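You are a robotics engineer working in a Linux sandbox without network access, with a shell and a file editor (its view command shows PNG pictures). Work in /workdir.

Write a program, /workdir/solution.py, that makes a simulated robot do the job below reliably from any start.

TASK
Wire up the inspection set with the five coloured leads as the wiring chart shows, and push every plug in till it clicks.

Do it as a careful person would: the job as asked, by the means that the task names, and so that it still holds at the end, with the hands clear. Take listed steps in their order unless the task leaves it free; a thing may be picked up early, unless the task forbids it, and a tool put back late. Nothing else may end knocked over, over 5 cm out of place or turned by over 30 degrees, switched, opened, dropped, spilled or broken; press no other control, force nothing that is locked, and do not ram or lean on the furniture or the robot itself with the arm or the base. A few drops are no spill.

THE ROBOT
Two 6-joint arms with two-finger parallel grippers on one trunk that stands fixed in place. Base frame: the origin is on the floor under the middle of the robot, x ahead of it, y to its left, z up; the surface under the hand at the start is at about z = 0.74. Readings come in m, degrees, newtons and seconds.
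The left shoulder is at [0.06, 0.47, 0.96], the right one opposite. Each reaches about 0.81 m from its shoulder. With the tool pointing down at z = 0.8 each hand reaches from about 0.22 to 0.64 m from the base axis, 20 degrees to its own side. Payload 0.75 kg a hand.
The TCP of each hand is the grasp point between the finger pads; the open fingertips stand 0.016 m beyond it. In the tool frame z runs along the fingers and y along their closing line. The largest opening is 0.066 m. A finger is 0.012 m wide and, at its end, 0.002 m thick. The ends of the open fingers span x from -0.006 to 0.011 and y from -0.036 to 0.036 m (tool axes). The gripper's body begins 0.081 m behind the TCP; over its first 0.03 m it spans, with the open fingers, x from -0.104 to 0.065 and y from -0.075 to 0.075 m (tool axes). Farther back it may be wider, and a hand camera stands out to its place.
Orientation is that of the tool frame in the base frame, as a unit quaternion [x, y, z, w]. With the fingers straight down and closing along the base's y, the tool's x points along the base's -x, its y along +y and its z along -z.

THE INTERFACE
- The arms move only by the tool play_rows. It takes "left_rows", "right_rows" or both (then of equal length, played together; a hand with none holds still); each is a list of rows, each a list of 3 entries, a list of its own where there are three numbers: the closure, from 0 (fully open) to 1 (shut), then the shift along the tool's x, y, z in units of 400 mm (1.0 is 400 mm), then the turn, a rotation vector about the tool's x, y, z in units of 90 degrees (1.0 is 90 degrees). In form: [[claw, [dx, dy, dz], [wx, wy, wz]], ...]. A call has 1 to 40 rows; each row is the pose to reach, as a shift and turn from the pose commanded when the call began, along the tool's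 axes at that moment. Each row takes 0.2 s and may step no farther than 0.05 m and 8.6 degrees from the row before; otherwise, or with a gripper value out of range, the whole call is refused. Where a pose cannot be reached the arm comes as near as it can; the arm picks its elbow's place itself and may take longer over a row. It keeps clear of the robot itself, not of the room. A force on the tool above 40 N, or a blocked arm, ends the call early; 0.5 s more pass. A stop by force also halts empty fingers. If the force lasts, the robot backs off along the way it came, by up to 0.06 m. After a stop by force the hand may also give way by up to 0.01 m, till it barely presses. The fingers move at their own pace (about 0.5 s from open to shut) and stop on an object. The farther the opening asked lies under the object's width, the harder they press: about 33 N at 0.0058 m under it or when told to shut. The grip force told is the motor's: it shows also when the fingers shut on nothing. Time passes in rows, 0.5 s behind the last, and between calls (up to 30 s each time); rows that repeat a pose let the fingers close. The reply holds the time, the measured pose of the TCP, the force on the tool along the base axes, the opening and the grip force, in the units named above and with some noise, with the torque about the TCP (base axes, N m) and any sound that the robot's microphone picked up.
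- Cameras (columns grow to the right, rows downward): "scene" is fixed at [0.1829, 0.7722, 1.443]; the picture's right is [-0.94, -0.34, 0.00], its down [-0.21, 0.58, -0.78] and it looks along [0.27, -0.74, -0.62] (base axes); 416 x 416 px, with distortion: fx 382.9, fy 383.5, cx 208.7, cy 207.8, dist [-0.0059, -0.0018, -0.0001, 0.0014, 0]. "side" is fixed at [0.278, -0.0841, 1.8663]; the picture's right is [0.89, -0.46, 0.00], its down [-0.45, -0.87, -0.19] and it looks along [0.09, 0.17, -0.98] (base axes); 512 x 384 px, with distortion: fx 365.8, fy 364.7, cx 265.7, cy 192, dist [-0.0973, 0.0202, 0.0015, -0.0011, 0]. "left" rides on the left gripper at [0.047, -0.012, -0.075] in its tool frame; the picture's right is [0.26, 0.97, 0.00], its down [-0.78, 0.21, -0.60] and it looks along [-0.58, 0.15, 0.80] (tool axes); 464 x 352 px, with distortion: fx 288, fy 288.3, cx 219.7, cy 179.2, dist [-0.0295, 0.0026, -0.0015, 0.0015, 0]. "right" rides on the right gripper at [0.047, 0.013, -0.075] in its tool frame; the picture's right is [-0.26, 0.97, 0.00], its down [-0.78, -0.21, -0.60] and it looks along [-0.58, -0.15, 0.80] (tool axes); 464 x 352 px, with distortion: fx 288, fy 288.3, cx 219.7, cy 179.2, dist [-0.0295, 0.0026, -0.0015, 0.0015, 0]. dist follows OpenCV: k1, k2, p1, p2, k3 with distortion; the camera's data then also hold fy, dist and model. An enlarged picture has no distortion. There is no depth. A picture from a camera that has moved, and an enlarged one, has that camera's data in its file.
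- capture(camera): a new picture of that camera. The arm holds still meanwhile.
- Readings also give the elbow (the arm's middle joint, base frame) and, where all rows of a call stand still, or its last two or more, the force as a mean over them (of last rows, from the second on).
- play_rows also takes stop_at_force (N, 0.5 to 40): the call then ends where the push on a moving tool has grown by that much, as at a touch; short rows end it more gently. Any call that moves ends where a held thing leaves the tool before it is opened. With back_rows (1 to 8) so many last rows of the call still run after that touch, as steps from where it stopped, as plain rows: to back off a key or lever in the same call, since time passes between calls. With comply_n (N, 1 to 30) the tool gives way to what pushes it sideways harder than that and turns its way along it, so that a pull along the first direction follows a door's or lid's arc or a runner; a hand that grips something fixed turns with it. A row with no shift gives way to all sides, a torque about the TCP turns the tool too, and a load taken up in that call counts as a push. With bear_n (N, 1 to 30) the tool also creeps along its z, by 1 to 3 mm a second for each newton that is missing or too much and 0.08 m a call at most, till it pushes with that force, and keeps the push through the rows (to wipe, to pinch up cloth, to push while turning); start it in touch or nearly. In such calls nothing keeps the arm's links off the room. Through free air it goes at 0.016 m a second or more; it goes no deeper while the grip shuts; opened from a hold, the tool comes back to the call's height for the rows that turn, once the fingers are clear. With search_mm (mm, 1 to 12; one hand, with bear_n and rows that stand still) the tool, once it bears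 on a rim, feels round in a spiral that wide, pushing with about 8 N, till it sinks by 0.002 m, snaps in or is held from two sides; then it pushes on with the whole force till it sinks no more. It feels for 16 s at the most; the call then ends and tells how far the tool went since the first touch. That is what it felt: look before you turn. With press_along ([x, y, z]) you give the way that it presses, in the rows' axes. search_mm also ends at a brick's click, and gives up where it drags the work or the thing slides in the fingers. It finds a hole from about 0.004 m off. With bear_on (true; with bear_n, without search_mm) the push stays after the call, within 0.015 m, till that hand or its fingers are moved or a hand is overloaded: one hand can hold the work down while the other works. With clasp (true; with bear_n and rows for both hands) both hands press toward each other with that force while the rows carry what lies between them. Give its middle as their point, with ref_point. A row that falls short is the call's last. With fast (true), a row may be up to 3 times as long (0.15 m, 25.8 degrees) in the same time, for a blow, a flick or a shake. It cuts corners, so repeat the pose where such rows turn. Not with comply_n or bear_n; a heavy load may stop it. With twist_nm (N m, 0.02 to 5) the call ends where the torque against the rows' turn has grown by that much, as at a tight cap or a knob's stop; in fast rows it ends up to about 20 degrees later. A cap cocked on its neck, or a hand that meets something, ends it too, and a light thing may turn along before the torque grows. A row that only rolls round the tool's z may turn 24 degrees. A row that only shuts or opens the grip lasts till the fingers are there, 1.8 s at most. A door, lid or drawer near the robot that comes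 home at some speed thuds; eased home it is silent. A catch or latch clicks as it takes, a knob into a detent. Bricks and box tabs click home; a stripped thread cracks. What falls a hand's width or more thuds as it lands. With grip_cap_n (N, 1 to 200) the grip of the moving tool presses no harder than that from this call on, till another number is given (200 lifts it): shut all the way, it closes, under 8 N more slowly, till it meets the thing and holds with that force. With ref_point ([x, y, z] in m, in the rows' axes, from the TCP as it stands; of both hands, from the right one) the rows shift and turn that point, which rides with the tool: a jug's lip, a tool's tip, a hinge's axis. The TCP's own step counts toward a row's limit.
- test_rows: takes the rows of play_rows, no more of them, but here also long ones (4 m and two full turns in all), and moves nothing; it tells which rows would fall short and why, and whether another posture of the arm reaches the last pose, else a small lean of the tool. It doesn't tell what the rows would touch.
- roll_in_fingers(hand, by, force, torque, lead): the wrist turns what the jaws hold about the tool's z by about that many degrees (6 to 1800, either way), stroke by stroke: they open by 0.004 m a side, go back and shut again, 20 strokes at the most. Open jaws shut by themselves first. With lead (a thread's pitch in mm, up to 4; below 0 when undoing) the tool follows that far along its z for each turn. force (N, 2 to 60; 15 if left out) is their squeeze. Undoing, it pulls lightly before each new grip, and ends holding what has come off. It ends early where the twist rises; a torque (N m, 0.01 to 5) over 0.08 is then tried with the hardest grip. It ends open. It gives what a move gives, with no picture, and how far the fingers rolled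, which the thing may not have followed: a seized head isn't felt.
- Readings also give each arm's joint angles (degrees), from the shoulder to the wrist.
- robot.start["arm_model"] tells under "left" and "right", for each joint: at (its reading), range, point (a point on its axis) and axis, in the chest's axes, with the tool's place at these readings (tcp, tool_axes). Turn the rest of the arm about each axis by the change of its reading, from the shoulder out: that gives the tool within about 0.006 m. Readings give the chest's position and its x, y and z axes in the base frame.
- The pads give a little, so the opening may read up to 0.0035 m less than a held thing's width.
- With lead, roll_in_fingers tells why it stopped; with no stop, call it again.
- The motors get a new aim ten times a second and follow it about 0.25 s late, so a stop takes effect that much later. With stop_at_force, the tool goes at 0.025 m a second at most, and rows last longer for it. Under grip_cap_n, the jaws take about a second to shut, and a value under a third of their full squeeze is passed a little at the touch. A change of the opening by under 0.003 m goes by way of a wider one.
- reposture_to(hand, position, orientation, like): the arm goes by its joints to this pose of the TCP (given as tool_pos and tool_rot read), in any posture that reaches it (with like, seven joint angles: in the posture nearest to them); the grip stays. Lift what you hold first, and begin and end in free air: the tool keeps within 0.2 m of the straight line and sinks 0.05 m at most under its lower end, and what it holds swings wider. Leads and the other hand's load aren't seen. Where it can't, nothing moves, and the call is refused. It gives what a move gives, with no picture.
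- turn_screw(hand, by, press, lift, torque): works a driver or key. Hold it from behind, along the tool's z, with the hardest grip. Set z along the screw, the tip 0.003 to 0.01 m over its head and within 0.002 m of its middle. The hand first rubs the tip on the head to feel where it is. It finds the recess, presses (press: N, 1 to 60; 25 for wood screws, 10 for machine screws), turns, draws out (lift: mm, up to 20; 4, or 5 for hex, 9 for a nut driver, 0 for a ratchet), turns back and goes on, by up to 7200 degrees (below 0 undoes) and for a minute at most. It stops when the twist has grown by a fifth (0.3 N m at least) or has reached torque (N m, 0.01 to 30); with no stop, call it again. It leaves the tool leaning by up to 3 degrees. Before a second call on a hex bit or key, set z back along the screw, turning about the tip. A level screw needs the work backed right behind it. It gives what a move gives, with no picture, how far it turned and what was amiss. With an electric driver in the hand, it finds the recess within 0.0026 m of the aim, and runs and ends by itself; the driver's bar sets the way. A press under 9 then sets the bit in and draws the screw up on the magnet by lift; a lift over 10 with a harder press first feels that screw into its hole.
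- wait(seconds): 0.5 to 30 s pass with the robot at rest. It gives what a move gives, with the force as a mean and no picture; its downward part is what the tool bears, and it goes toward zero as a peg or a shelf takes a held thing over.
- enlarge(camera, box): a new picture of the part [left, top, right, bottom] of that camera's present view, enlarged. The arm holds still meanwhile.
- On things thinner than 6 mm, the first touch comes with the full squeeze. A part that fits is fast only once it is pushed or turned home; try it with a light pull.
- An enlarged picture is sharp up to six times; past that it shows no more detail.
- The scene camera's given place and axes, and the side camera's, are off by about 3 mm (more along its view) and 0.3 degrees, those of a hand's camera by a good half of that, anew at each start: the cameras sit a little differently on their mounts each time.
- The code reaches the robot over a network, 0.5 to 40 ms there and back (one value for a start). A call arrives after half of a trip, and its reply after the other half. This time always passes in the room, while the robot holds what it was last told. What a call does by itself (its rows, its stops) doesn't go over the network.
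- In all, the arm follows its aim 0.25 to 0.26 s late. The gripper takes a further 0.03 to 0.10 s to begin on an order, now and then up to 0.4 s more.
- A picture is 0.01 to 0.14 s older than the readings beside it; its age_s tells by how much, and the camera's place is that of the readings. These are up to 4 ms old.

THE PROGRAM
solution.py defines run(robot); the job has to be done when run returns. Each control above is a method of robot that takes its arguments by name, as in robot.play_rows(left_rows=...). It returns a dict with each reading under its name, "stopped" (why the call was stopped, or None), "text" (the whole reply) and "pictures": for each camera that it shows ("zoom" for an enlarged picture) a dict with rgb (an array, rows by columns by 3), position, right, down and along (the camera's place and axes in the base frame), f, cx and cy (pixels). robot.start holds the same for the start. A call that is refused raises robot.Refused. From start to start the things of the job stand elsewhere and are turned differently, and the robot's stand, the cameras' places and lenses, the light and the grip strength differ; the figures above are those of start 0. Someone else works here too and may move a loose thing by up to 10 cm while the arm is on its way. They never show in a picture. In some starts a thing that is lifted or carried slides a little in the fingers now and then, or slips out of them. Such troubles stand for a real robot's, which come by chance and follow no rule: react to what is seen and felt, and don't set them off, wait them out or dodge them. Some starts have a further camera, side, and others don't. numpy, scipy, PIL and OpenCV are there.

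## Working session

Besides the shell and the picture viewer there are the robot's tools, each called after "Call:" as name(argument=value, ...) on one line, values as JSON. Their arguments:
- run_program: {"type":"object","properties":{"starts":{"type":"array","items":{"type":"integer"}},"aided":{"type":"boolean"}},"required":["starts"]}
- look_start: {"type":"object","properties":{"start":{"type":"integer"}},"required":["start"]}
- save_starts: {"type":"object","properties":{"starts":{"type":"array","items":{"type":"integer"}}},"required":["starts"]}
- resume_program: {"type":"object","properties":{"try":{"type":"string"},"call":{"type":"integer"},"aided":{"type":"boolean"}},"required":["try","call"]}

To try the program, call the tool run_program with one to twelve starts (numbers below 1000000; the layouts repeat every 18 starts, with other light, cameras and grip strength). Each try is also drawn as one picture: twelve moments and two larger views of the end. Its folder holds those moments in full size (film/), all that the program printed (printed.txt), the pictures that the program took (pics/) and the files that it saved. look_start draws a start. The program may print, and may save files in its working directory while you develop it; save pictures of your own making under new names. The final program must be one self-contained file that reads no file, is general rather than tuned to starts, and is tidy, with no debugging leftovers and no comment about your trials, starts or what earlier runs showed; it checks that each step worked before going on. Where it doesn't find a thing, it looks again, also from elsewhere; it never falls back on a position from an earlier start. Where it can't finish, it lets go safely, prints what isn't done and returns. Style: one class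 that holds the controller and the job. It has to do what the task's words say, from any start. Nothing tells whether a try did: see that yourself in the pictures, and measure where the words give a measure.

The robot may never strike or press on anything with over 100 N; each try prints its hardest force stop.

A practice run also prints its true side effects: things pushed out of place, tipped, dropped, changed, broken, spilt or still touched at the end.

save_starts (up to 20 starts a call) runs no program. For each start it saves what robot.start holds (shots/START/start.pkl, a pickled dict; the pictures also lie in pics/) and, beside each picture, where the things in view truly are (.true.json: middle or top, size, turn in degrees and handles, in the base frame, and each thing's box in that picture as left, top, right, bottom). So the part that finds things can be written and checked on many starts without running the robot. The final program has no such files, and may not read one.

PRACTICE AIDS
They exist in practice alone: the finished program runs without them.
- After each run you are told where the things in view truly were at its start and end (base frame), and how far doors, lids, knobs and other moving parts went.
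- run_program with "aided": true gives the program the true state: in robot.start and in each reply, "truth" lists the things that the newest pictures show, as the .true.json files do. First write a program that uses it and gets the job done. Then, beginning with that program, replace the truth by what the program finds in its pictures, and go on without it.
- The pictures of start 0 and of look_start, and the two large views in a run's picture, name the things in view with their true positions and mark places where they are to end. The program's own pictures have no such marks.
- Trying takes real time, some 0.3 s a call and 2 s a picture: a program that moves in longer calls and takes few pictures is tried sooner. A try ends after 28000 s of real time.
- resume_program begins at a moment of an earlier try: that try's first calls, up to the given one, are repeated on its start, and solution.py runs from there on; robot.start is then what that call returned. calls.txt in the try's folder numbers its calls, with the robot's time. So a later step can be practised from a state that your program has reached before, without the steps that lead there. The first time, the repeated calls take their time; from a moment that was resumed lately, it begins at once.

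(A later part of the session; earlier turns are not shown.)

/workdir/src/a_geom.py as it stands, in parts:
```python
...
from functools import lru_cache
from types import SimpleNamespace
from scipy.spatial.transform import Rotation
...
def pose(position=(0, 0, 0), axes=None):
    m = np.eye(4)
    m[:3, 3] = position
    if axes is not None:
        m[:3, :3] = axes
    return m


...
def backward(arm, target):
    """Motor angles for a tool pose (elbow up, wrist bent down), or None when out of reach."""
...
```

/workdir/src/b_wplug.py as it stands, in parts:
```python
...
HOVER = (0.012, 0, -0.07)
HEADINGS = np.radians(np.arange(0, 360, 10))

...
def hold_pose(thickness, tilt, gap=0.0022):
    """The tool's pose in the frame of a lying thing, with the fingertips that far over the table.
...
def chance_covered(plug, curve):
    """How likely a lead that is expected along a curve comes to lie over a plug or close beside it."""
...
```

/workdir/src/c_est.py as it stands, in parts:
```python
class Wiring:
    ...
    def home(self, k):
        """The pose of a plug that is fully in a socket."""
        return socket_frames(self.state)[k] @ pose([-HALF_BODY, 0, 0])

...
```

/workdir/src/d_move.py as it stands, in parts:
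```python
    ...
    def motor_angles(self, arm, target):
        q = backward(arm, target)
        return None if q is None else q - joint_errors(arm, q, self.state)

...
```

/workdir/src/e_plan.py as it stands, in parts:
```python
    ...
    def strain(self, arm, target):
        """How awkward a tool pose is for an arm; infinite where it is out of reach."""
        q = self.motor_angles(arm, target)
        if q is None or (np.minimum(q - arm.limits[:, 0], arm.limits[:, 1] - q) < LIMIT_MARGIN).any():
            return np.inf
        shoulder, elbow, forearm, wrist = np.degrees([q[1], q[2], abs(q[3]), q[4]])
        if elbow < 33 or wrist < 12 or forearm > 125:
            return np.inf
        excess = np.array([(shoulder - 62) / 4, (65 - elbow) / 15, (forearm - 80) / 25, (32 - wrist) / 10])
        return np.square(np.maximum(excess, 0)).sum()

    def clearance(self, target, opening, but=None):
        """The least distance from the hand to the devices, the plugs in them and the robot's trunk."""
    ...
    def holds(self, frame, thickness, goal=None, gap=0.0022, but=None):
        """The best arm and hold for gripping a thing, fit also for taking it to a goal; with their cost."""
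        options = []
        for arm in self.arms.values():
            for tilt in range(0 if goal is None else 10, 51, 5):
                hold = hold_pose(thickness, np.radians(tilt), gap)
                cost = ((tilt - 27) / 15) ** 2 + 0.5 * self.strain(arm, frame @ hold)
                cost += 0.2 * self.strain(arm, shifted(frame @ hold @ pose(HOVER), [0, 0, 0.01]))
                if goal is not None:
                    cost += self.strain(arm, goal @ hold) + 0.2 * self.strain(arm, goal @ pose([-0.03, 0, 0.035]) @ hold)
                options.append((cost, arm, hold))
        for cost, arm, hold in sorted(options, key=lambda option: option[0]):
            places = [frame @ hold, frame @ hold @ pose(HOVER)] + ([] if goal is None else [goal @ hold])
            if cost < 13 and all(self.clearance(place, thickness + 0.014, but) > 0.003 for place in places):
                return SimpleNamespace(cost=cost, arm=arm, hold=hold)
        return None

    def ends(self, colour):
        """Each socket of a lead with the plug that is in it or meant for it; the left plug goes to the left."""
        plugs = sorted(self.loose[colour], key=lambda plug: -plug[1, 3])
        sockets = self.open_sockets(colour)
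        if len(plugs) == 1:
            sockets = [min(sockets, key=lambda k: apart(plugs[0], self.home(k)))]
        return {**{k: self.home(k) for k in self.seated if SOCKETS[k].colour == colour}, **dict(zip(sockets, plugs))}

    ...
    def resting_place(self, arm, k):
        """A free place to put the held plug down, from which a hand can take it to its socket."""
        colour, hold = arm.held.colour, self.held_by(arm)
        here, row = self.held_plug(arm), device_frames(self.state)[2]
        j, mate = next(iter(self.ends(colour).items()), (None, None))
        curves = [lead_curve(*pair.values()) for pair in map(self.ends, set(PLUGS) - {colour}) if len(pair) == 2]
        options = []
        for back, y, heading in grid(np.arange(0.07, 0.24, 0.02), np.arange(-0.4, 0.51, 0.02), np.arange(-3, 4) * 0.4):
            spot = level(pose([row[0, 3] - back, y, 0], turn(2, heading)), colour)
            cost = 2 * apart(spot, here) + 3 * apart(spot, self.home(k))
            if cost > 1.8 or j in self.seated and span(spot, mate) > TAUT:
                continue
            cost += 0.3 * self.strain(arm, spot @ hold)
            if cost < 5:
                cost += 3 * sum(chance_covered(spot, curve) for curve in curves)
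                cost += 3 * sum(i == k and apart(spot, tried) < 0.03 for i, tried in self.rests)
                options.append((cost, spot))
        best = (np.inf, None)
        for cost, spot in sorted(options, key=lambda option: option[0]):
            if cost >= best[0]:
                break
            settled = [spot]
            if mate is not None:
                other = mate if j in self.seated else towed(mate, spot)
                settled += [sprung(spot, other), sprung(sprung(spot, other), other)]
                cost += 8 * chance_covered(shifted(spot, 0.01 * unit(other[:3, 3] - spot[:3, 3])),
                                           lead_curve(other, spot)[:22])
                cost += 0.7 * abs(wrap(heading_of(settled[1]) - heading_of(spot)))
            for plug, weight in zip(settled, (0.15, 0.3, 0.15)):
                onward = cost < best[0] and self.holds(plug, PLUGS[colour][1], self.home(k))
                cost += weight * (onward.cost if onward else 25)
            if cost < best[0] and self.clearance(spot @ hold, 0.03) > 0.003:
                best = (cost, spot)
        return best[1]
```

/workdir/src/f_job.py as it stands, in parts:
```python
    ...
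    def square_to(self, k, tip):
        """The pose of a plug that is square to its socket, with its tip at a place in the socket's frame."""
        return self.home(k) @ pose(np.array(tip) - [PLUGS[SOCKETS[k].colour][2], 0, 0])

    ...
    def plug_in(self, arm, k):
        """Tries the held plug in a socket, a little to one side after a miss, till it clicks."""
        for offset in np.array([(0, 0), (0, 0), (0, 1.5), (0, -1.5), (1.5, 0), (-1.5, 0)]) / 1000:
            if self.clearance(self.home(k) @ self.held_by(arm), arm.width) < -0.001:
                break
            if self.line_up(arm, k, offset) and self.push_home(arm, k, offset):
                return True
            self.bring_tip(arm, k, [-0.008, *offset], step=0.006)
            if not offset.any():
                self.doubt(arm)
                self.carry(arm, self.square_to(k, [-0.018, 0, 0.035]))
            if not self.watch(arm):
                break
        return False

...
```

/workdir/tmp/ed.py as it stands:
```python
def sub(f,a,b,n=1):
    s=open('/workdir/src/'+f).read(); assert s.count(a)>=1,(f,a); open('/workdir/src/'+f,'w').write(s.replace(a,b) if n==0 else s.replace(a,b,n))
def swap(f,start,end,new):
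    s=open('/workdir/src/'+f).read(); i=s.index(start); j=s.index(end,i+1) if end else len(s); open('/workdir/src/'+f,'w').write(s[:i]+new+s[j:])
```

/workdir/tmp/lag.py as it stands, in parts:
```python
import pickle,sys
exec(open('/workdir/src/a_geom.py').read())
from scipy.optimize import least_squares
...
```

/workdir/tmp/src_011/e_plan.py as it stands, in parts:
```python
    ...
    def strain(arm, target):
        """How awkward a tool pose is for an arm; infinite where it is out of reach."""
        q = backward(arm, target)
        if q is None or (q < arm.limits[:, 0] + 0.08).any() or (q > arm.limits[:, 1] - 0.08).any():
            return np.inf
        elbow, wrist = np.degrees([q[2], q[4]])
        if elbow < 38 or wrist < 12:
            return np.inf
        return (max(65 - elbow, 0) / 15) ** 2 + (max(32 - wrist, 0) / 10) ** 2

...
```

```bash
cd /workdir/tmp; python3 - <<'E'
from ed import *
sub('e_plan.py','''        q = self.motor_angles(arm, target)
        if q is None or''','''        q = backward(arm, target)
        if q is not None and q[1] > 1:
            q = self.motor_angles(arm, target)
        if q is None or''')
swap('e_plan.py','''        options = []
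        for arm in self.arms.values():
            for tilt''','    def ends','''        options = []
        for arm, tilt in product(self.arms.values(), range(0 if goal is None else 10, 51, 5)):
            hold = hold_pose(thickness, np.radians(tilt), gap)
            places = [(frame @ hold, 0.5), (frame @ hold @ pose(HOVER), 0.2)]
            if goal is not None:
                places += [(goal @ hold, 1), (goal @ pose(BEFORE_SOCKET) @ hold, 0.2)]
            cost = ((tilt - 27) / 15) ** 2
            for place, weight in places:
                cost += weight * self.strain(arm, place) if cost < 13 else 0
            if cost < 13:
                options.append((cost, arm, hold, places[:3]))
        for cost, arm, hold, places in sorted(options, key=lambda option: option[0]):
            if all(self.clearance(place, thickness + 0.014, but) > 0.003 for place, _ in places):
                return SimpleNamespace(cost=cost, arm=arm, hold=hold)
        return None

''')
sub('a_geom.py','from types','from itertools import product\nfrom types')
sub('b_wplug.py','HEADINGS =','BEFORE_SOCKET = (-0.03, 0, 0.035)\nHEADINGS =')
sub('f_job.py','self.square_to(k, [-0.018, 0, 0.035])','self.home(k) @ pose(BEFORE_SOCKET)',0)
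sub('e_plan.py','(0.15, 0.3, 0.15)','(0.3, 0.6, 0.3)')
sub('e_plan.py','onward.cost if onward else 25','onward.cost if onward else 18')
sub('e_plan.py','cost += 3 * sum(chance_covered(spot, curve)','cost += 2.5 * sum(chance_covered(spot, curve)')
sub('e_plan.py','np.arange(-3, 4) * 0.4','np.arange(-2, 3) * 0.45')
E
sh build.sh; python3 t26.py 0,0,.1,0,0,0,-.1,0,0,0,0,-.1,0,0,.1,0,0,-.1
```

```text
    0 5 r (437,-114,-7) -> (395,-80,-52) l mate ['(429,-178,-7)'] 13.8
    1 5 r (375,-67,25) -> (415,-60,-52) l mate ['(403,-125,25)'] 21.5
    2 7 l (456,54,-25) -> (395,80,52) r mate ['(529,185,0)'] 16.5
    2 6 r (467,-137,-11) -> (355,-80,-52) l mate ['(455,-200,-11)'] 7.5
    3 5 r (416,-113,25) -> (355,100,52) l mate ['(444,-171,25)'] 16.1
    4 5 r (435,-102,9) -> (375,-80,-52) l mate ['(445,-165,10)'] 13.7
    5 5 r (485,-88,-3) -> (455,-80,-52) l mate ['(482,-152,-3)'] 14.0
    7 6 r (326,-243,38) -> (435,-300,-52) r mate ['(365,-294,38)'] 18.3
    8 7 l (457,46,-14) -> (355,20,26) r mate ['(474,108,-12)'] 5.0
    9 5 r (476,-132,-12) -> (415,-100,-52) l mate ['(463,-195,-12)'] 12.3
    10 7 l (488,84,-7) -> (355,40,52) r mate ['(495,148,-7)'] 4.9
    12 5 r (459,-115,-9) -> (415,20,0) l mate ['(449,-178,-9)'] 10.2
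    13 5 r (397,-84,-2) -> (375,-60,-26) l mate ['(395,-148,-3)'] 8.7
    14 5 r (466,-41,7) -> (335,-20,-26) l mate ['(474,-105,7)'] 5.7
    14 6 r (370,-176,10) -> (335,100,52) l mate ['(380,-239,10)'] 13.3
    15 5 r (463,-98,-5) -> (415,-40,-26) l mate ['(457,-162,-5)'] 8.5
    16 6 no hold (484,-210,23)
    16 7 l (473,83,-18) -> (315,-100,-52) r mate ['(493,144,-18)'] 7.5
    17 5 no hold (510,-282,-5)
```

```bash
cd /workdir && ls && wc -l src/*.py && cat tmp/build.sh && cat tmp/dev.py
```

```text
devlog.py
pics
runs
shots
solution.py
src
start0
tmp
  125 src/a_geom.py
  194 src/b_vision.py
  230 src/b_wplug.py
  223 src/c_est.py
  142 src/c_find.py
  140 src/d_move.py
  142 src/e_plan.py
  366 src/f_job.py
 1562 total
cd /workdir; cat src/*.py tmp/dev.py > solution.py; cd tmp; python3 -c "
import sys; sys.dont_write_bytecode=True; sys.path.insert(0,'/workdir'); import solution"; rm -f dev.txt


import pickle, json, traceback
np.set_printoptions(precision=2,suppress=True,linewidth=220)
LOG=open('dev.txt','w',buffering=1)
def say(*a): print(*a,file=LOG)
class Proxy:
    def __init__(s,robot): s.r=robot; s.start=robot.start; s.Refused=robot.Refused; s.log=[('start',{},robot.start,None)]; s.tag=''; s.W=None; s.truth=robot.start.get('truth')
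    def __getattr__(s,n):
        f=getattr(s.r,n)
        def g(**k):
            r=f(**k)
            if r.get('truth') is not None and r.get('pictures'): s.truth=r['truth']
            W=s.W
            s.log.append((n,k,r,dict(tag=s.tag,state=W.state.copy(),cov=W.cov.astype(np.float32) if n in('capture','enlarge') else None)))
            return r
        return g
    def save(s): pickle.dump(s.log,open('log.pkl','wb'))
class Dev(Wiring):
    def __init__(s,robot):
        s.p=Proxy(robot); s.p.W=s; Wiring.__init__(s,s.p)
    def send(s,arm,commands,**o):
        ok=Wiring.send(s,arm,commands,**o)
        if not ok: say('!STOP',len(s.p.log)-1,s.p.tag,s.reply['stopped'][:110],s.reply[arm.hand+'_force'])
        if s.reply.get('heard'): say('  heard',len(s.p.log)-1,s.reply['heard'],s.reply[arm.hand+'_force'])
        return ok
    def follow(s,arm,path,*a,**k):
        ok=Wiring.follow(s,arm,path,*a,**k)
        T=forward(arm,arm.q)[0]; G=forward(arm,path[-1])[0]; e=(T-G)[:3,3]*1000
        say('     mv' if np.linalg.norm(e)<15 else '!far',len(s.p.log)-1,arm.hand[0],s.p.tag,'err',e.round(1),'F',s.reply[arm.hand+'_force'],'q',np.degrees(arm.q).round())
        return ok
    def anchor(s,arm):
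        Wiring.anchor(s,arm)
        if arm.adrift: say('!refused anchor')
    def make_view(s,arm,pic):
        s.p.log[-1][3].update(seated=set(s.seated),held=arm.held and (arm.held.colour,arm.held.pose.copy()),loose={c:list(v) for c,v in s.loose.items()})
        return Wiring.make_view(s,arm,pic)
    def leads_near(s,*a,**k):
        f=Wiring.leads_near(s,*a,**k)
        if s.p.tag!='wire': return f
        def g(p):
            n=f(p); say('  cover',len(s.p.log)-1,n); return n
        return g
def PP(T): return f"({T[0,3]*1000:.0f},{T[1,3]*1000:.0f},{np.degrees(heading_of(T)):.0f})"
def brief(v):
    if isinstance(v,np.ndarray) and v.shape==(4,4): return PP(v)
    if isinstance(v,SimpleNamespace): return getattr(v,'hand','ns')[0]
    if isinstance(v,np.ndarray): return str((v*1000).round(1))
    if isinstance(v,(list,tuple)): return '['+' '.join(brief(x) for x in v)+']'
    if isinstance(v,float): return f'{v:.4f}'
    return str(v)
def trace(name,level,post=None):
    f=getattr(Wiring,name)
    def g(s,*a,**k):
        old=s.p.tag; s.p.tag=name; n0=len(s.p.log)
        if level==0: say(f'{name} {n0}',*map(brief,a))
        try: r=f(s,*a,**k)
        finally: s.p.tag=old
        say(' '*level+('' if level else '=')+f'{name} {n0}-{len(s.p.log)-1}',*(map(brief,a) if level else []),'->',brief(r),post(s,r,*a) if post else '')
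        return r
    setattr(Dev,name,g)
def _watch(s,r,a):
    if not r: return a.width
    G=s.seat(a)@a.held.pose
    return f"m{a.held.match:.2f} grip {(G[:3,3]*1000).round(1)} tilt {np.degrees(np.arctan2(G[2,0],-G[0,0])):.1f} w{a.width}"
trace('wire',0); trace('study_row',1,lambda s,r:s.state[ROW]*1000)
trace('note_plugs',3,lambda s,r,a:' '.join(c[0]+PP(p) for c in r.plugs for p in r.plugs[c]))
trace('watch',3,_watch); trace('line_up',2,lambda s,r,a,k,o:s.tip_place(a,k)*1000); trace('push_home',2,lambda s,r,a,k,o:s.tip_place(a,k)*1000)
trace('close_on',2,lambda s,r,a,*x:a.width)
for n in('pull_clear','put_down','resting_place','gap_at','check_socket','inspect'): trace(n,1)
for n in('sight_plug','carry','let_go'): trace(n,3)
def run(robot):
    global MOST_SETBACKS; MOST_SETBACKS=9
    m=Dev(robot)
    try: m.do_job()
    except Exception: traceback.print_exc(); traceback.print_exc(file=LOG)
    finally: m.p.save(); say('seated',sorted(m.seated)); print('seated',sorted(m.seated))
```

```bash
cd /workdir && cat src/e_plan.py
```

```text
    # ---------------------------------------------------------------- planning

    def strain(self, arm, target):
        """How awkward a tool pose is for an arm; infinite where it is out of reach."""
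        q = backward(arm, target)
        if q is not None and q[1] > 1:
            q = self.motor_angles(arm, target)
        if q is None or (np.minimum(q - arm.limits[:, 0], arm.limits[:, 1] - q) < LIMIT_MARGIN).any():
            return np.inf
        shoulder, elbow, forearm, wrist = np.degrees([q[1], q[2], abs(q[3]), q[4]])
        if elbow < 33 or wrist < 12 or forearm > 125:
            return np.inf
        excess = np.array([(shoulder - 62) / 4, (65 - elbow) / 15, (forearm - 80) / 25, (32 - wrist) / 10])
        return np.square(np.maximum(excess, 0)).sum()

    def clearance(self, target, opening, but=None):
        """The least distance from the hand to the devices, the plugs in them and the robot's trunk."""
        points = apply(target, hand_points(opening))
        boxes = [(frame @ pose([depth / 2, 0, (height + extra) / 2]), [depth, width, height + extra])
                 for frame, (_, width, height, depth, _), extra in zip(device_frames(self.state), DEVICES, DEVICE_TOPS)]
        boxes += [(self.home(k) @ pose([-SLEEVE / 2, 0, 0]), [2 * HALF_BODY + SLEEVE, 0.014, 0.014])
                  for k in self.seated - {but}]
        boxes.append((pose([*self.reply["chest position"][:2], TRUNK[2] / 2]), TRUNK))
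        least = np.inf
        for frame, size in boxes:
            beyond = np.abs(apply(inverse(frame), points)) - np.array(size) / 2
            least = min(least, (np.linalg.norm(np.maximum(beyond, 0), axis=1) + np.minimum(beyond.max(1), 0)).min())
        return least

    def holds(self, frame, thickness, goal=None, gap=0.0022, but=None):
        """The best arm and hold for gripping a thing, fit also for taking it to a goal; with their cost."""
        options = []
        for arm, tilt in product(self.arms.values(), range(0 if goal is None else 10, 51, 5)):
            hold = hold_pose(thickness, np.radians(tilt), gap)
            places = [(frame @ hold, 0.5), (frame @ hold @ pose(HOVER), 0.2)]
            if goal is not None:
                places += [(goal @ hold, 1), (goal @ pose(BEFORE_SOCKET) @ hold, 0.2)]
            cost = ((tilt - 27) / 15) ** 2
            for place, weight in places:
                cost += weight * self.strain(arm, place) if cost < 13 else 0
            if cost < 13:
                options.append((cost, arm, hold, places[:3]))
        for cost, arm, hold, places in sorted(options, key=lambda option: option[0]):
            if all(self.clearance(place, thickness + 0.014, but) > 0.003 for place, _ in places):
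                return SimpleNamespace(cost=cost, arm=arm, hold=hold)
        return None

    def ends(self, colour):
        """Each socket of a lead with the plug that is in it or meant for it; the left plug goes to the left."""
        plugs = sorted(self.loose[colour], key=lambda plug: -plug[1, 3])
        sockets = self.open_sockets(colour)
        if len(plugs) == 1:
            sockets = [min(sockets, key=lambda k: apart(plugs[0], self.home(k)))]
        return {**{k: self.home(k) for k in self.seated if SOCKETS[k].colour == colour}, **dict(zip(sockets, plugs))}

    def may_pass(self, colour, place):
        """Whether a lead can be near a place at all."""
        ends = list(self.ends(colour).values())
        return len(ends) < 2 or np.linalg.norm(lead_curve(*ends) - place[:2, 3], axis=1).min() < 0.07

    def crowding(self, colour, plug):
        """How likely a plug at a place would lie under or beside the other leads."""
        ends = [list(self.ends(other).values()) for other in PLUGS if other != colour]
        return sum(chance_covered(plug, lead_curve(*pair)) for pair in ends if len(pair) == 2)

    def next_socket(self, rather=None):
        """The socket to fill next, in an order that keeps the loose plugs in reach and out from under leads."""
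        plugs = {k: plug for colour in PLUGS for k, plug in self.ends(colour).items()}
        todo = frozenset(k for k in plugs if k not in self.seated and self.setbacks[k] < MOST_SETBACKS)
        if rather in todo:
            return rather
        homes = {k: self.home(k) for k in plugs}
        partner = {k: j for k in plugs for j in plugs if j != k and SOCKETS[j].colour == SOCKETS[k].colour}

        def place(k, left):
            if k not in todo:
                return plugs[k]
            if k not in left:
                return homes[k]
            mate = partner.get(k)
            return sprung(towed(plugs[k], homes[mate]), homes[mate]) if mate in todo - left else plugs[k]

        @lru_cache(None)
        def risk(k, j, left):
            return chance_covered(place(k, left), lead_curve(place(j, left), place(partner[j], left)))

        @lru_cache(None)
        def trouble(k, left):
            mate, plug = partner.get(k), place(k, left)
            direct = self.holds(plug, PLUGS[SOCKETS[k].colour][1], homes[k])
            if mate is None or mate in left:
                return 0.6 * apart(plug, homes[k]) + (0 if direct else 0.3)
            covered = chance_covered(plug, lead_curve(homes[mate], plug)[:14])
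            return covered + (0 if direct else 3 if apart(homes[k], homes[mate]) > 0.24 else 0.8)

        def cost(k, left):
            own = {k, partner.get(k)}
            others = [j for j in partner if j < partner[j] and j not in own]
            return (trouble(k, left & own) + 0.01 * len(left) * self.setbacks[k]
                    + sum(risk(k, j, left & (own | {j, partner[j]})) for j in others))

        @lru_cache(None)
        def best(left):
            return min(((cost(k, left) + best(left - {k})[0], k) for k in left), default=(0.0, None))

        return best(todo)[1]

    def resting_place(self, arm, k):
        """A free place to put the held plug down, from which a hand can take it to its socket."""
        colour, hold = arm.held.colour, self.held_by(arm)
        here, row = self.held_plug(arm), device_frames(self.state)[2]
        j, mate = next(iter(self.ends(colour).items()), (None, None))
        curves = [lead_curve(*pair.values()) for pair in map(self.ends, set(PLUGS) - {colour}) if len(pair) == 2]
        options = []
        for back, y, heading in grid(np.arange(0.07, 0.24, 0.02), np.arange(-0.4, 0.51, 0.02), np.arange(-2, 3) * 0.45):
            spot = level(pose([row[0, 3] - back, y, 0], turn(2, heading)), colour)
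            cost = 2 * apart(spot, here) + 3 * apart(spot, self.home(k))
            if cost > 1.8 or j in self.seated and span(spot, mate) > TAUT:
                continue
            cost += 0.3 * self.strain(arm, spot @ hold)
            if cost < 5:
                cost += 2.5 * sum(chance_covered(spot, curve) for curve in curves)
                cost += 3 * sum(i == k and apart(spot, tried) < 0.03 for i, tried in self.rests)
                options.append((cost, spot))
        best = (np.inf, None)
        for cost, spot in sorted(options, key=lambda option: option[0]):
            if cost >= best[0]:
                break
            settled = [spot]
            if mate is not None:
                other = mate if j in self.seated else towed(mate, spot)
                settled += [sprung(spot, other), sprung(sprung(spot, other), other)]
                cost += 8 * chance_covered(shifted(spot, 0.01 * unit(other[:3, 3] - spot[:3, 3])),
                                           lead_curve(other, spot)[:22])
                cost += 0.7 * abs(wrap(heading_of(settled[1]) - heading_of(spot)))
            for plug, weight in zip(settled, (0.3, 0.6, 0.3)):
                onward = cost < best[0] and self.holds(plug, PLUGS[colour][1], self.home(k))
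                cost += weight * (onward.cost if onward else 18)
            if cost < best[0] and self.clearance(spot @ hold, 0.03) > 0.003:
                best = (cost, spot)
        return best[1]
```

```bash
cd /workdir && cat src/f_job.py
```

```text
    # ---------------------------------------------------------------- looking round

    def study_row(self):
        """Shows the face plates to both hands from several sides; tells whether each hand has made them out."""
        stations = ((0.33, 0.18, 0.93, 48, 0), (0.42, 0.05, 0.87, 40, 0), (0.44, 0.33, 0.87, 22, 0),
                    (0.44, 0.2, 0.86, 28, -20), (0.36, 0.1, 0.9, 45, 0), (0.38, 0.28, 0.9, 35, 10))
        for arm in self.arms.values():
            side, good = np.sign(arm.shoulder[1]), 0
            for x, y, z, tilt, heading in stations:
                if good < 4:
                    self.travel(arm, tool_pose([x, y * side, z], np.radians(tilt), np.radians(heading * side)))
                    good += self.study_plates(self.look(arm))
            if good < 2:
                return False
        return True

    def look_down(self, place, rather=None, turned=0.0):
        """Brings a hand's camera over a place on the table and notes the plugs there."""
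        for arm in sorted(self.arms.values(), key=lambda a: (a is not rather, abs(a.shoulder[1] - place[1]))):
            side = np.sign(arm.shoulder[1])
            for tilt, heading in grid([-10, 0, 10, 20, 30], [0, -25]):
                target = tool_pose([*place[:2], TABLE_Z], np.radians(tilt), np.radians(heading * side) + turned)
                target = target @ pose([0.035, 0, -0.2])
                if self.strain(arm, target) < 3:
                    self.rise(arm, 0.85)
                    arm.claw = 0.0
                    self.travel(arm, target)
                    return self.note_plugs(arm)
        return None

    def survey(self, looks, turned=0.0):
        """Looks over the table, the likeliest places first, till all the loose plugs are known."""
        row = device_frames(self.state)[2]
        places = list(apply(row, grid([-0.06, -0.13, -0.2, -0.27], np.arange(-0.52, 0.53, 0.13), [0])))
        for _ in range(looks):
            lacking = [colour for colour in PLUGS if self.missing(colour)]
            if not (lacking and places):
                return
            colour = min(lacking, key=self.searches.get)
            self.searches[colour] += 1
            ends = list(self.ends(colour).values()) or [self.home(k) for k in self.open_sockets(colour)]
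            likely = self.last_seen.get(colour, np.mean([end[:3, 3] for end in ends], 0) - [0.04, 0, 0])
            place = places.pop(np.argmin([np.linalg.norm((place - likely)[:2]) for place in places]))
            self.look_down(place, turned=turned)

    def review(self, colour):
        """Looks again at the loose plugs of a lead that has been moved."""
        for plug in list(self.loose[colour]):
            if any(plug is other for other in self.loose[colour]):
                self.last_seen[colour] = plug[:3, 3]
                self.look_down(plug[:3, 3], self.working)

    # ---------------------------------------------------------------- taking hold

    def sight_plug(self, arm, colour, plug, reach):
        """Measures a lying plug anew from close by; gives the picture and the plug's pose, or None."""
        view = self.look(arm)
        self.study_plates(view)
        fit = self.lying_plug(view, self.tinted(view, colour), colour, plug[:3, 3],
                              heading_of(plug) + np.radians([-12, -6, 0, 6, 12]), reach)
        return view, fit.pose if fit.match > 0.55 and fit.seen > 0.5 else None

    def close_on(self, arm, frame, hold, thickness):
        """Lowers the open fingers round a thing and shuts them; tells whether they hold that thickness."""
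        arm.claw = claw_for(thickness + 0.013)
        for _ in range(4):
            if not self.move(arm, frame @ hold, step=0.008):
                return False
            miss = apply(inverse(frame), self.tool(arm)[:3, 3]) - hold[:3, 3]
            if (np.abs(miss) < [0.003, 0.0015, 0.0012]).all():
                break
        self.grip(arm, 0.0)
        return abs(arm.width + 0.001 - thickness) < 0.0022

    def take(self, arm, colour, plug, hold):
        """Grips a plug whose pose was just measured, and notes how it sits in the fingers."""
        square = pose(plug[:3, 3], turn(2, heading_of(plug)))
        if not self.close_on(arm, square, hold, PLUGS[colour][0]):
            self.let_go(arm)
            return False
        sitting = inverse(self.tool(arm)) @ plug
        pitch = np.arctan2(sitting[2, 0], sitting[0, 0])
        sitting = pose(sitting[:3, 3] * [1, 0, 1], turn(1, -pitch))
        arm.held = SimpleNamespace(colour=colour, pose=inverse(self.seat(arm)) @ sitting)
        return True

    def let_go(self, arm):
        """Takes the load off the hand, opens it a little and draws it back."""
        self.send(arm, [arm.q + arm.lag[:, 0]] * 2)
        arm.held = None
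        self.grip(arm, max(arm.width, 0.012) + 0.013)
        self.move(arm, self.tool(arm) @ pose([0, 0, -0.045]), step=0.012)

    def held_plug(self, arm):
        return self.tool(arm) @ self.seat(arm) @ arm.held.pose

    def held_by(self, arm):
        """The tool's pose in the frame of the held plug."""
        return inverse(self.seat(arm) @ arm.held.pose)

    def watch(self, arm):
        """Measures the row and how the plug sits in the fingers; tells whether the plug is still held."""
        held = arm.held
        if arm.width < 0.6 * min(PLUGS[held.colour][:2]):
            return False
        view = self.look(arm)
        self.study_plates(view)
        close = self.look_closely(arm, view, apply(self.held_plug(arm), [-0.008, 0, 0]), 3)
        to_close = inverse(close.from_tool) @ arm.mount
        image, guess = self.tinted(close, held.colour), to_close @ held.pose
        spread = [0.004, 0.001, 0.003, 0.01, 0.12, 0.015]
        fit = fit_plug(close, image, held.colour, guess, guess, spread)
        if fit.match < 0.7:
            turned = [guess @ pose(axes=turn(1, pitch)) for pitch in np.radians(np.arange(-35, 36, 5))]
            shifts = grid(np.arange(-0.016, 0.0161, 0.001), [0], np.arange(-0.007, 0.0071, 0.001)) @ guess[:3, :3].T
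            for start in likeliest_plugs(close, image, held.colour, turned, shifts)[:4]:
                other = fit_plug(close, image, held.colour, start, start, spread)
                fit = other if other.match > fit.match + 0.05 else fit
        if fit.match > 0.45:
            held.pose = inverse(to_close) @ fit.pose
        held.match = fit.match
        return True

    def carry(self, arm, plug):
        """Moves the held plug to a pose; tells whether it got there without its lead catching."""
        target = plug @ self.held_by(arm)
        for _ in range(3):
            if self.move(arm, target, stop_at_force=14):
                return True
            if not self.reply["stopped"] or np.linalg.norm(self.reply[arm.hand + "_force"]) > 12:
                break
        return False

    def put_down(self, arm, spot):
        """Lays the held plug on the table at a place."""
        colour = arm.held.colour
        self.carry(arm, shifted(spot, [0, 0, CARRY_Z - 0.02 - spot[2, 3]]))
        target = spot @ self.held_by(arm)
        lowest = apply(target, hand_points(0.015))[:, 2].min()
        self.carry(arm, shifted(spot, [0, 0, max(TABLE_Z + 0.002 - lowest, 0.001)]))
        self.loose[colour].append(level(self.held_plug(arm), colour))
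        self.let_go(arm)

    def pull_clear(self, views, colour, plug):
        """Drags a plug out from under other leads, by its body or by a free stretch of its own lead."""
        count = self.leads_near(views, colour, plug)
        stations = [(plug, PLUGS[colour][0], PLUGS[colour][1], 0.0022)]
        stations += [(frame, LEAD_THICKNESS, LEAD_THICKNESS, 0.0003) for frame in self.trace_lead(views[0], colour, plug)]
        anchors = [self.home(k) for k in self.seated if SOCKETS[k].colour == colour]
        options = []
        for rank, (frame, width, height, gap) in enumerate(stations):
            way = self.holds(frame, height, gap=gap)
            if way is None:
                continue
            hindrance = count(finger_room(frame, way.hold, width + 0.013))
            for angle, length in grid(np.radians([0, 30, -30, 60, -60, 90, -90]), [0.045, 0.07, 0.095]):
                drag = frame[:3, :3] @ turn(2, angle) @ [-length, 0, 0]
                end, rest = shifted(frame, drag), shifted(plug, drag)
                if (rest[0, 3] < 0.31 or self.clearance(end @ way.hold, 0.03) < 0.003
                        or any(span(rest, anchor) > TAUT for anchor in anchors)):
                    continue
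                passed = sum(count(finger_room(shifted(frame, share * drag), way.hold, width)) for share in (0.33, 0.67, 1))
                cost = 0.3 * min(hindrance, 60) + 0.03 * passed + 0.03 * count(head_room(rest, colour))
                cost += 3 * self.crowding(colour, rest) + 0.25 * rank + abs(angle) + 10 * length
                options.append((cost + 0.3 * self.strain(way.arm, end @ way.hold), way, frame, width, drag))
        cost, way, frame, width, drag = min(options, key=lambda option: option[0], default=(np.inf,) * 5)
        if cost > 17:
            return False
        arm = way.arm
        self.rise(arm, 0.85)
        arm.claw = claw_for(width + 0.02)
        self.travel(arm, frame @ way.hold @ pose(HOVER))
        view, seen = self.sight_plug(arm, colour, plug, 0.01)
        if seen is not None:
            frame = shifted(frame, (seen[:3, 3] - plug[:3, 3]) * [1, 1, 0])
        self.move(arm, frame @ way.hold @ pose([0, 0, -0.02]))
        if self.close_on(arm, frame, way.hold, width):
            self.move(arm, shifted(self.tool(arm), drag + 0.003 * UP), stop_at_force=12)
        self.let_go(arm)
        return True

    # ---------------------------------------------------------------- plugging in

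    def tip_place(self, arm, k):
        """Where the held plug's tip is in a socket's frame."""
        tip = apply(self.held_plug(arm), [HALF_BODY + PLUGS[arm.held.colour][2], 0, 0])
        return apply(inverse(socket_frames(self.state)[k]), tip)

    def square_to(self, k, tip):
        """The pose of a plug that is square to its socket, with its tip at a place in the socket's frame."""
        return self.home(k) @ pose(np.array(tip) - [PLUGS[SOCKETS[k].colour][2], 0, 0])

    def bring_tip(self, arm, k, tip, **options):
        return self.move(arm, self.square_to(k, tip) @ self.held_by(arm), **options)

    def line_up(self, arm, k, offset):
        """Brings the tip just before a socket, guided by pictures."""
        for stand in (0.012, 0.006):
            if not (self.bring_tip(arm, k, [-stand, *offset]) and self.watch(arm)):
                return False
        for _ in range(4):
            self.bring_tip(arm, k, [-0.002, *offset])
            if np.linalg.norm(self.tip_place(arm, k)[1:] - offset) < 0.0008:
                break
        return np.linalg.norm(self.tip_place(arm, k)[1:] - offset) < 0.003

    def push_home(self, arm, k, offset):
        """Pushes the plug along the socket's axis, harder whenever it stalls, till it clicks."""
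        length, axis = PLUGS[arm.held.colour][2], socket_frames(self.state)[k][:3, 0]
        clicks, force = self.clicks, 1.0
        for _ in range(14):
            depth = self.tip_place(arm, k)[0]
            moved = self.bring_tip(arm, k, [min(depth + 0.004, length + 0.002), *offset], push=force * axis)
            now = self.tip_place(arm, k)[0]
            if self.clicks > clicks:
                return True
            force += 4 * (now - depth < 0.0015)
            felt = -np.dot(self.reply[arm.hand + "_force"], axis)
            if not moved or felt > (28 if now > 0.003 else 17) or force > 26 or now > length + 0.005:
                break
        return False

    def plug_in(self, arm, k):
        """Tries the held plug in a socket, a little to one side after a miss, till it clicks."""
        for offset in np.array([(0, 0), (0, 0), (0, 1.5), (0, -1.5), (1.5, 0), (-1.5, 0)]) / 1000:
            if self.clearance(self.home(k) @ self.held_by(arm), arm.width) < -0.001:
                break
            if self.line_up(arm, k, offset) and self.push_home(arm, k, offset):
                return True
            self.bring_tip(arm, k, [-0.008, *offset], step=0.006)
            if not offset.any():
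                self.doubt(arm)
                self.carry(arm, self.home(k) @ pose(BEFORE_SOCKET))
            if not self.watch(arm):
                break
        return False

    def gap_at(self, arm, k):
        """How far a plug stands out of a socket, and its pose, by a picture; None where none is seen in it."""
        colour = SOCKETS[k].colour
        view = self.look(arm)
        self.study_plates(view)
        close = self.look_closely(arm, view, self.home(k)[:3, 3], 3)
        to_camera, image = inverse(self.camera(close)), self.tinted(close, colour)
        home = to_camera @ self.home(k)
        shifts = grid(np.arange(-0.012, 0.0021, 0.001), *[np.arange(-0.002, 0.0021, 0.001)] * 2) @ home[:3, :3].T
        turned = [home @ pose(axes=turn(0, roll)) for roll in np.radians([0, -15, 15, -30, 30, 45])]
        fits = [fit_plug(close, image, colour, start, start, [0.003, 0.001, 0.001, 0.1, 0.03, 0.03])
                for start in likeliest_plugs(close, image, colour, turned, shifts)[:3]]
        fit = max(fits, key=lambda other: other.match)
        if fit.match < 0.5 or not shows_colour(close, fit.pose, colour):
            return None, None
        return -(inverse(home) @ fit.pose)[0, 3], self.camera(close) @ fit.pose

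    def wire(self, k):
        """Does the next step toward filling a socket; tells whether it got anywhere."""
        colour = SOCKETS[k].colour
        width, height, _ = PLUGS[colour]
        plug = self.ends(colour)[k]
        direct = self.holds(plug, height, self.home(k))
        way = direct or self.holds(plug, height)
        self.last_seen[colour] = plug[:3, 3]
        steep = self.look_down(plug[:3, 3], way and way.arm)
        fresh = [other for other in steep.plugs[colour] if apart(other, plug) < 0.015
                 and other[:3, 0] @ plug[:3, 0] > 0.97] if steep else []
        if not fresh:
            self.loose[colour] = [other for other in self.loose[colour] if other is not plug]
            return False
        if way is None:
            return self.pull_clear([steep], colour, fresh[0])
        arm, hold = way.arm, way.hold
        arm.claw = claw_for(width + 0.022)
        self.travel(arm, fresh[0] @ hold @ pose(HOVER))
        view, plug = self.sight_plug(arm, colour, fresh[0], 0.015)
        if plug is None:
            return False
        square = level(plug, colour)
        count = self.leads_near([steep, view], colour, square)
        if count(np.vstack([finger_room(square, hold, width + 0.013), head_room(square, colour)])) > 8 + 10 * self.drags[k]:
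            self.drags[k] += 1
            return self.pull_clear([steep, view], colour, square)
        self.move(arm, square @ hold @ pose([0.002, 0, -0.025]))
        view, plug = self.sight_plug(arm, colour, square, 0.006)
        if plug is None or not self.take(arm, colour, plug, hold):
            return False
        self.loose[colour] = [other for other in self.loose[colour] if other is not fresh[0]]
        return self.deliver(arm, k, square, direct is not None)

    def deliver(self, arm, k, origin, direct):
        """Takes the held plug to its socket, or to a place from which the other hand can."""
        colour = arm.held.colour
        free = self.rise(arm, CARRY_Z, stop_at_force=14) and self.watch(arm)
        if free and direct:
            free = self.carry(arm, self.home(k) @ pose(BEFORE_SOCKET)) and self.watch(arm)
            if free and self.plug_in(arm, k):
                self.let_go(arm)
                self.seated.add(k)
                gap, _ = self.gap_at(arm, k)
                return gap is not None and gap < HOME_GAP or self.check_socket(k)
        if arm.width < 0.6 * min(PLUGS[colour][:2]):
            self.last_seen[colour] = self.tool(arm)[:3, 3]
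            self.let_go(arm)
            return False
        self.rise(arm, CARRY_Z - 0.01, stop_at_force=14)
        spot = self.resting_place(arm, k) if free else None
        if spot is None or not self.carry(arm, shifted(spot, [0, 0, CARRY_Z - spot[2, 3]])):
            spot = origin
        self.put_down(arm, spot)
        self.rests.append((k, spot))
        return spot is not origin and not direct

    def check_socket(self, k):
        """Looks whether a socket has its plug fully in, and pushes it home where it stands out."""
        colour = SOCKETS[k].colour
        width, height, _ = PLUGS[colour]
        self.seated.add(k)
        way, gap = self.holds(self.home(k), height, but=k), None
        for offset in ((0, 0, -0.05), (0.015, 0.01, -0.07), (-0.005, -0.01, -0.06)) if way else ():
            way.arm.claw = claw_for(width + 0.022)
            self.travel(way.arm, self.home(k) @ way.hold @ pose(offset))
            seen, plug = self.gap_at(way.arm, k)
            if seen is not None and seen < HOME_GAP:
                return True
            if seen is not None and gap is not None:
                if self.take(way.arm, colour, plug, way.hold):
                    self.push_home(way.arm, k, (0, 0))
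                    self.let_go(way.arm)
                seen, _ = self.gap_at(way.arm, k)
                if seen is not None and seen < HOME_GAP:
                    return True
            gap = seen if gap is None else gap
        self.seated.discard(k)
        self.last_seen[colour] = apply(self.home(k), [-0.03, 0, 0])
        return False

    def inspect(self):
        """Checks every socket that may have a plug in it; tells whether all are filled."""
        self.pops = 0
        for k, socket in enumerate(SOCKETS):
            if k in self.seated or self.missing(socket.colour):
                self.check_socket(k)
        return len(self.seated) == len(SOCKETS) and not self.pops

    def do_job(self):
        for arm in self.arms.values():
            self.park(arm)
        if not self.study_row():
            return
        self.survey(14)
        turns, begun = [0.0, 0.5, -0.5, 0.0], None
        for _ in range(60):
            if self.pops:
                self.inspect()
            self.survey(4)
            k = self.next_socket(begun)
            if k is not None:
                begun = k if self.wire(k) and self.setbacks[k] < 4 else None
                self.setbacks[k] += k not in self.seated
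                self.review(SOCKETS[k].colour)
            elif self.inspect() or not turns or not (self.pops or any(map(self.missing, PLUGS))):
                break
            else:
                self.survey(36, turns.pop(0))
        for arm in self.arms.values():
            self.park(arm)
```

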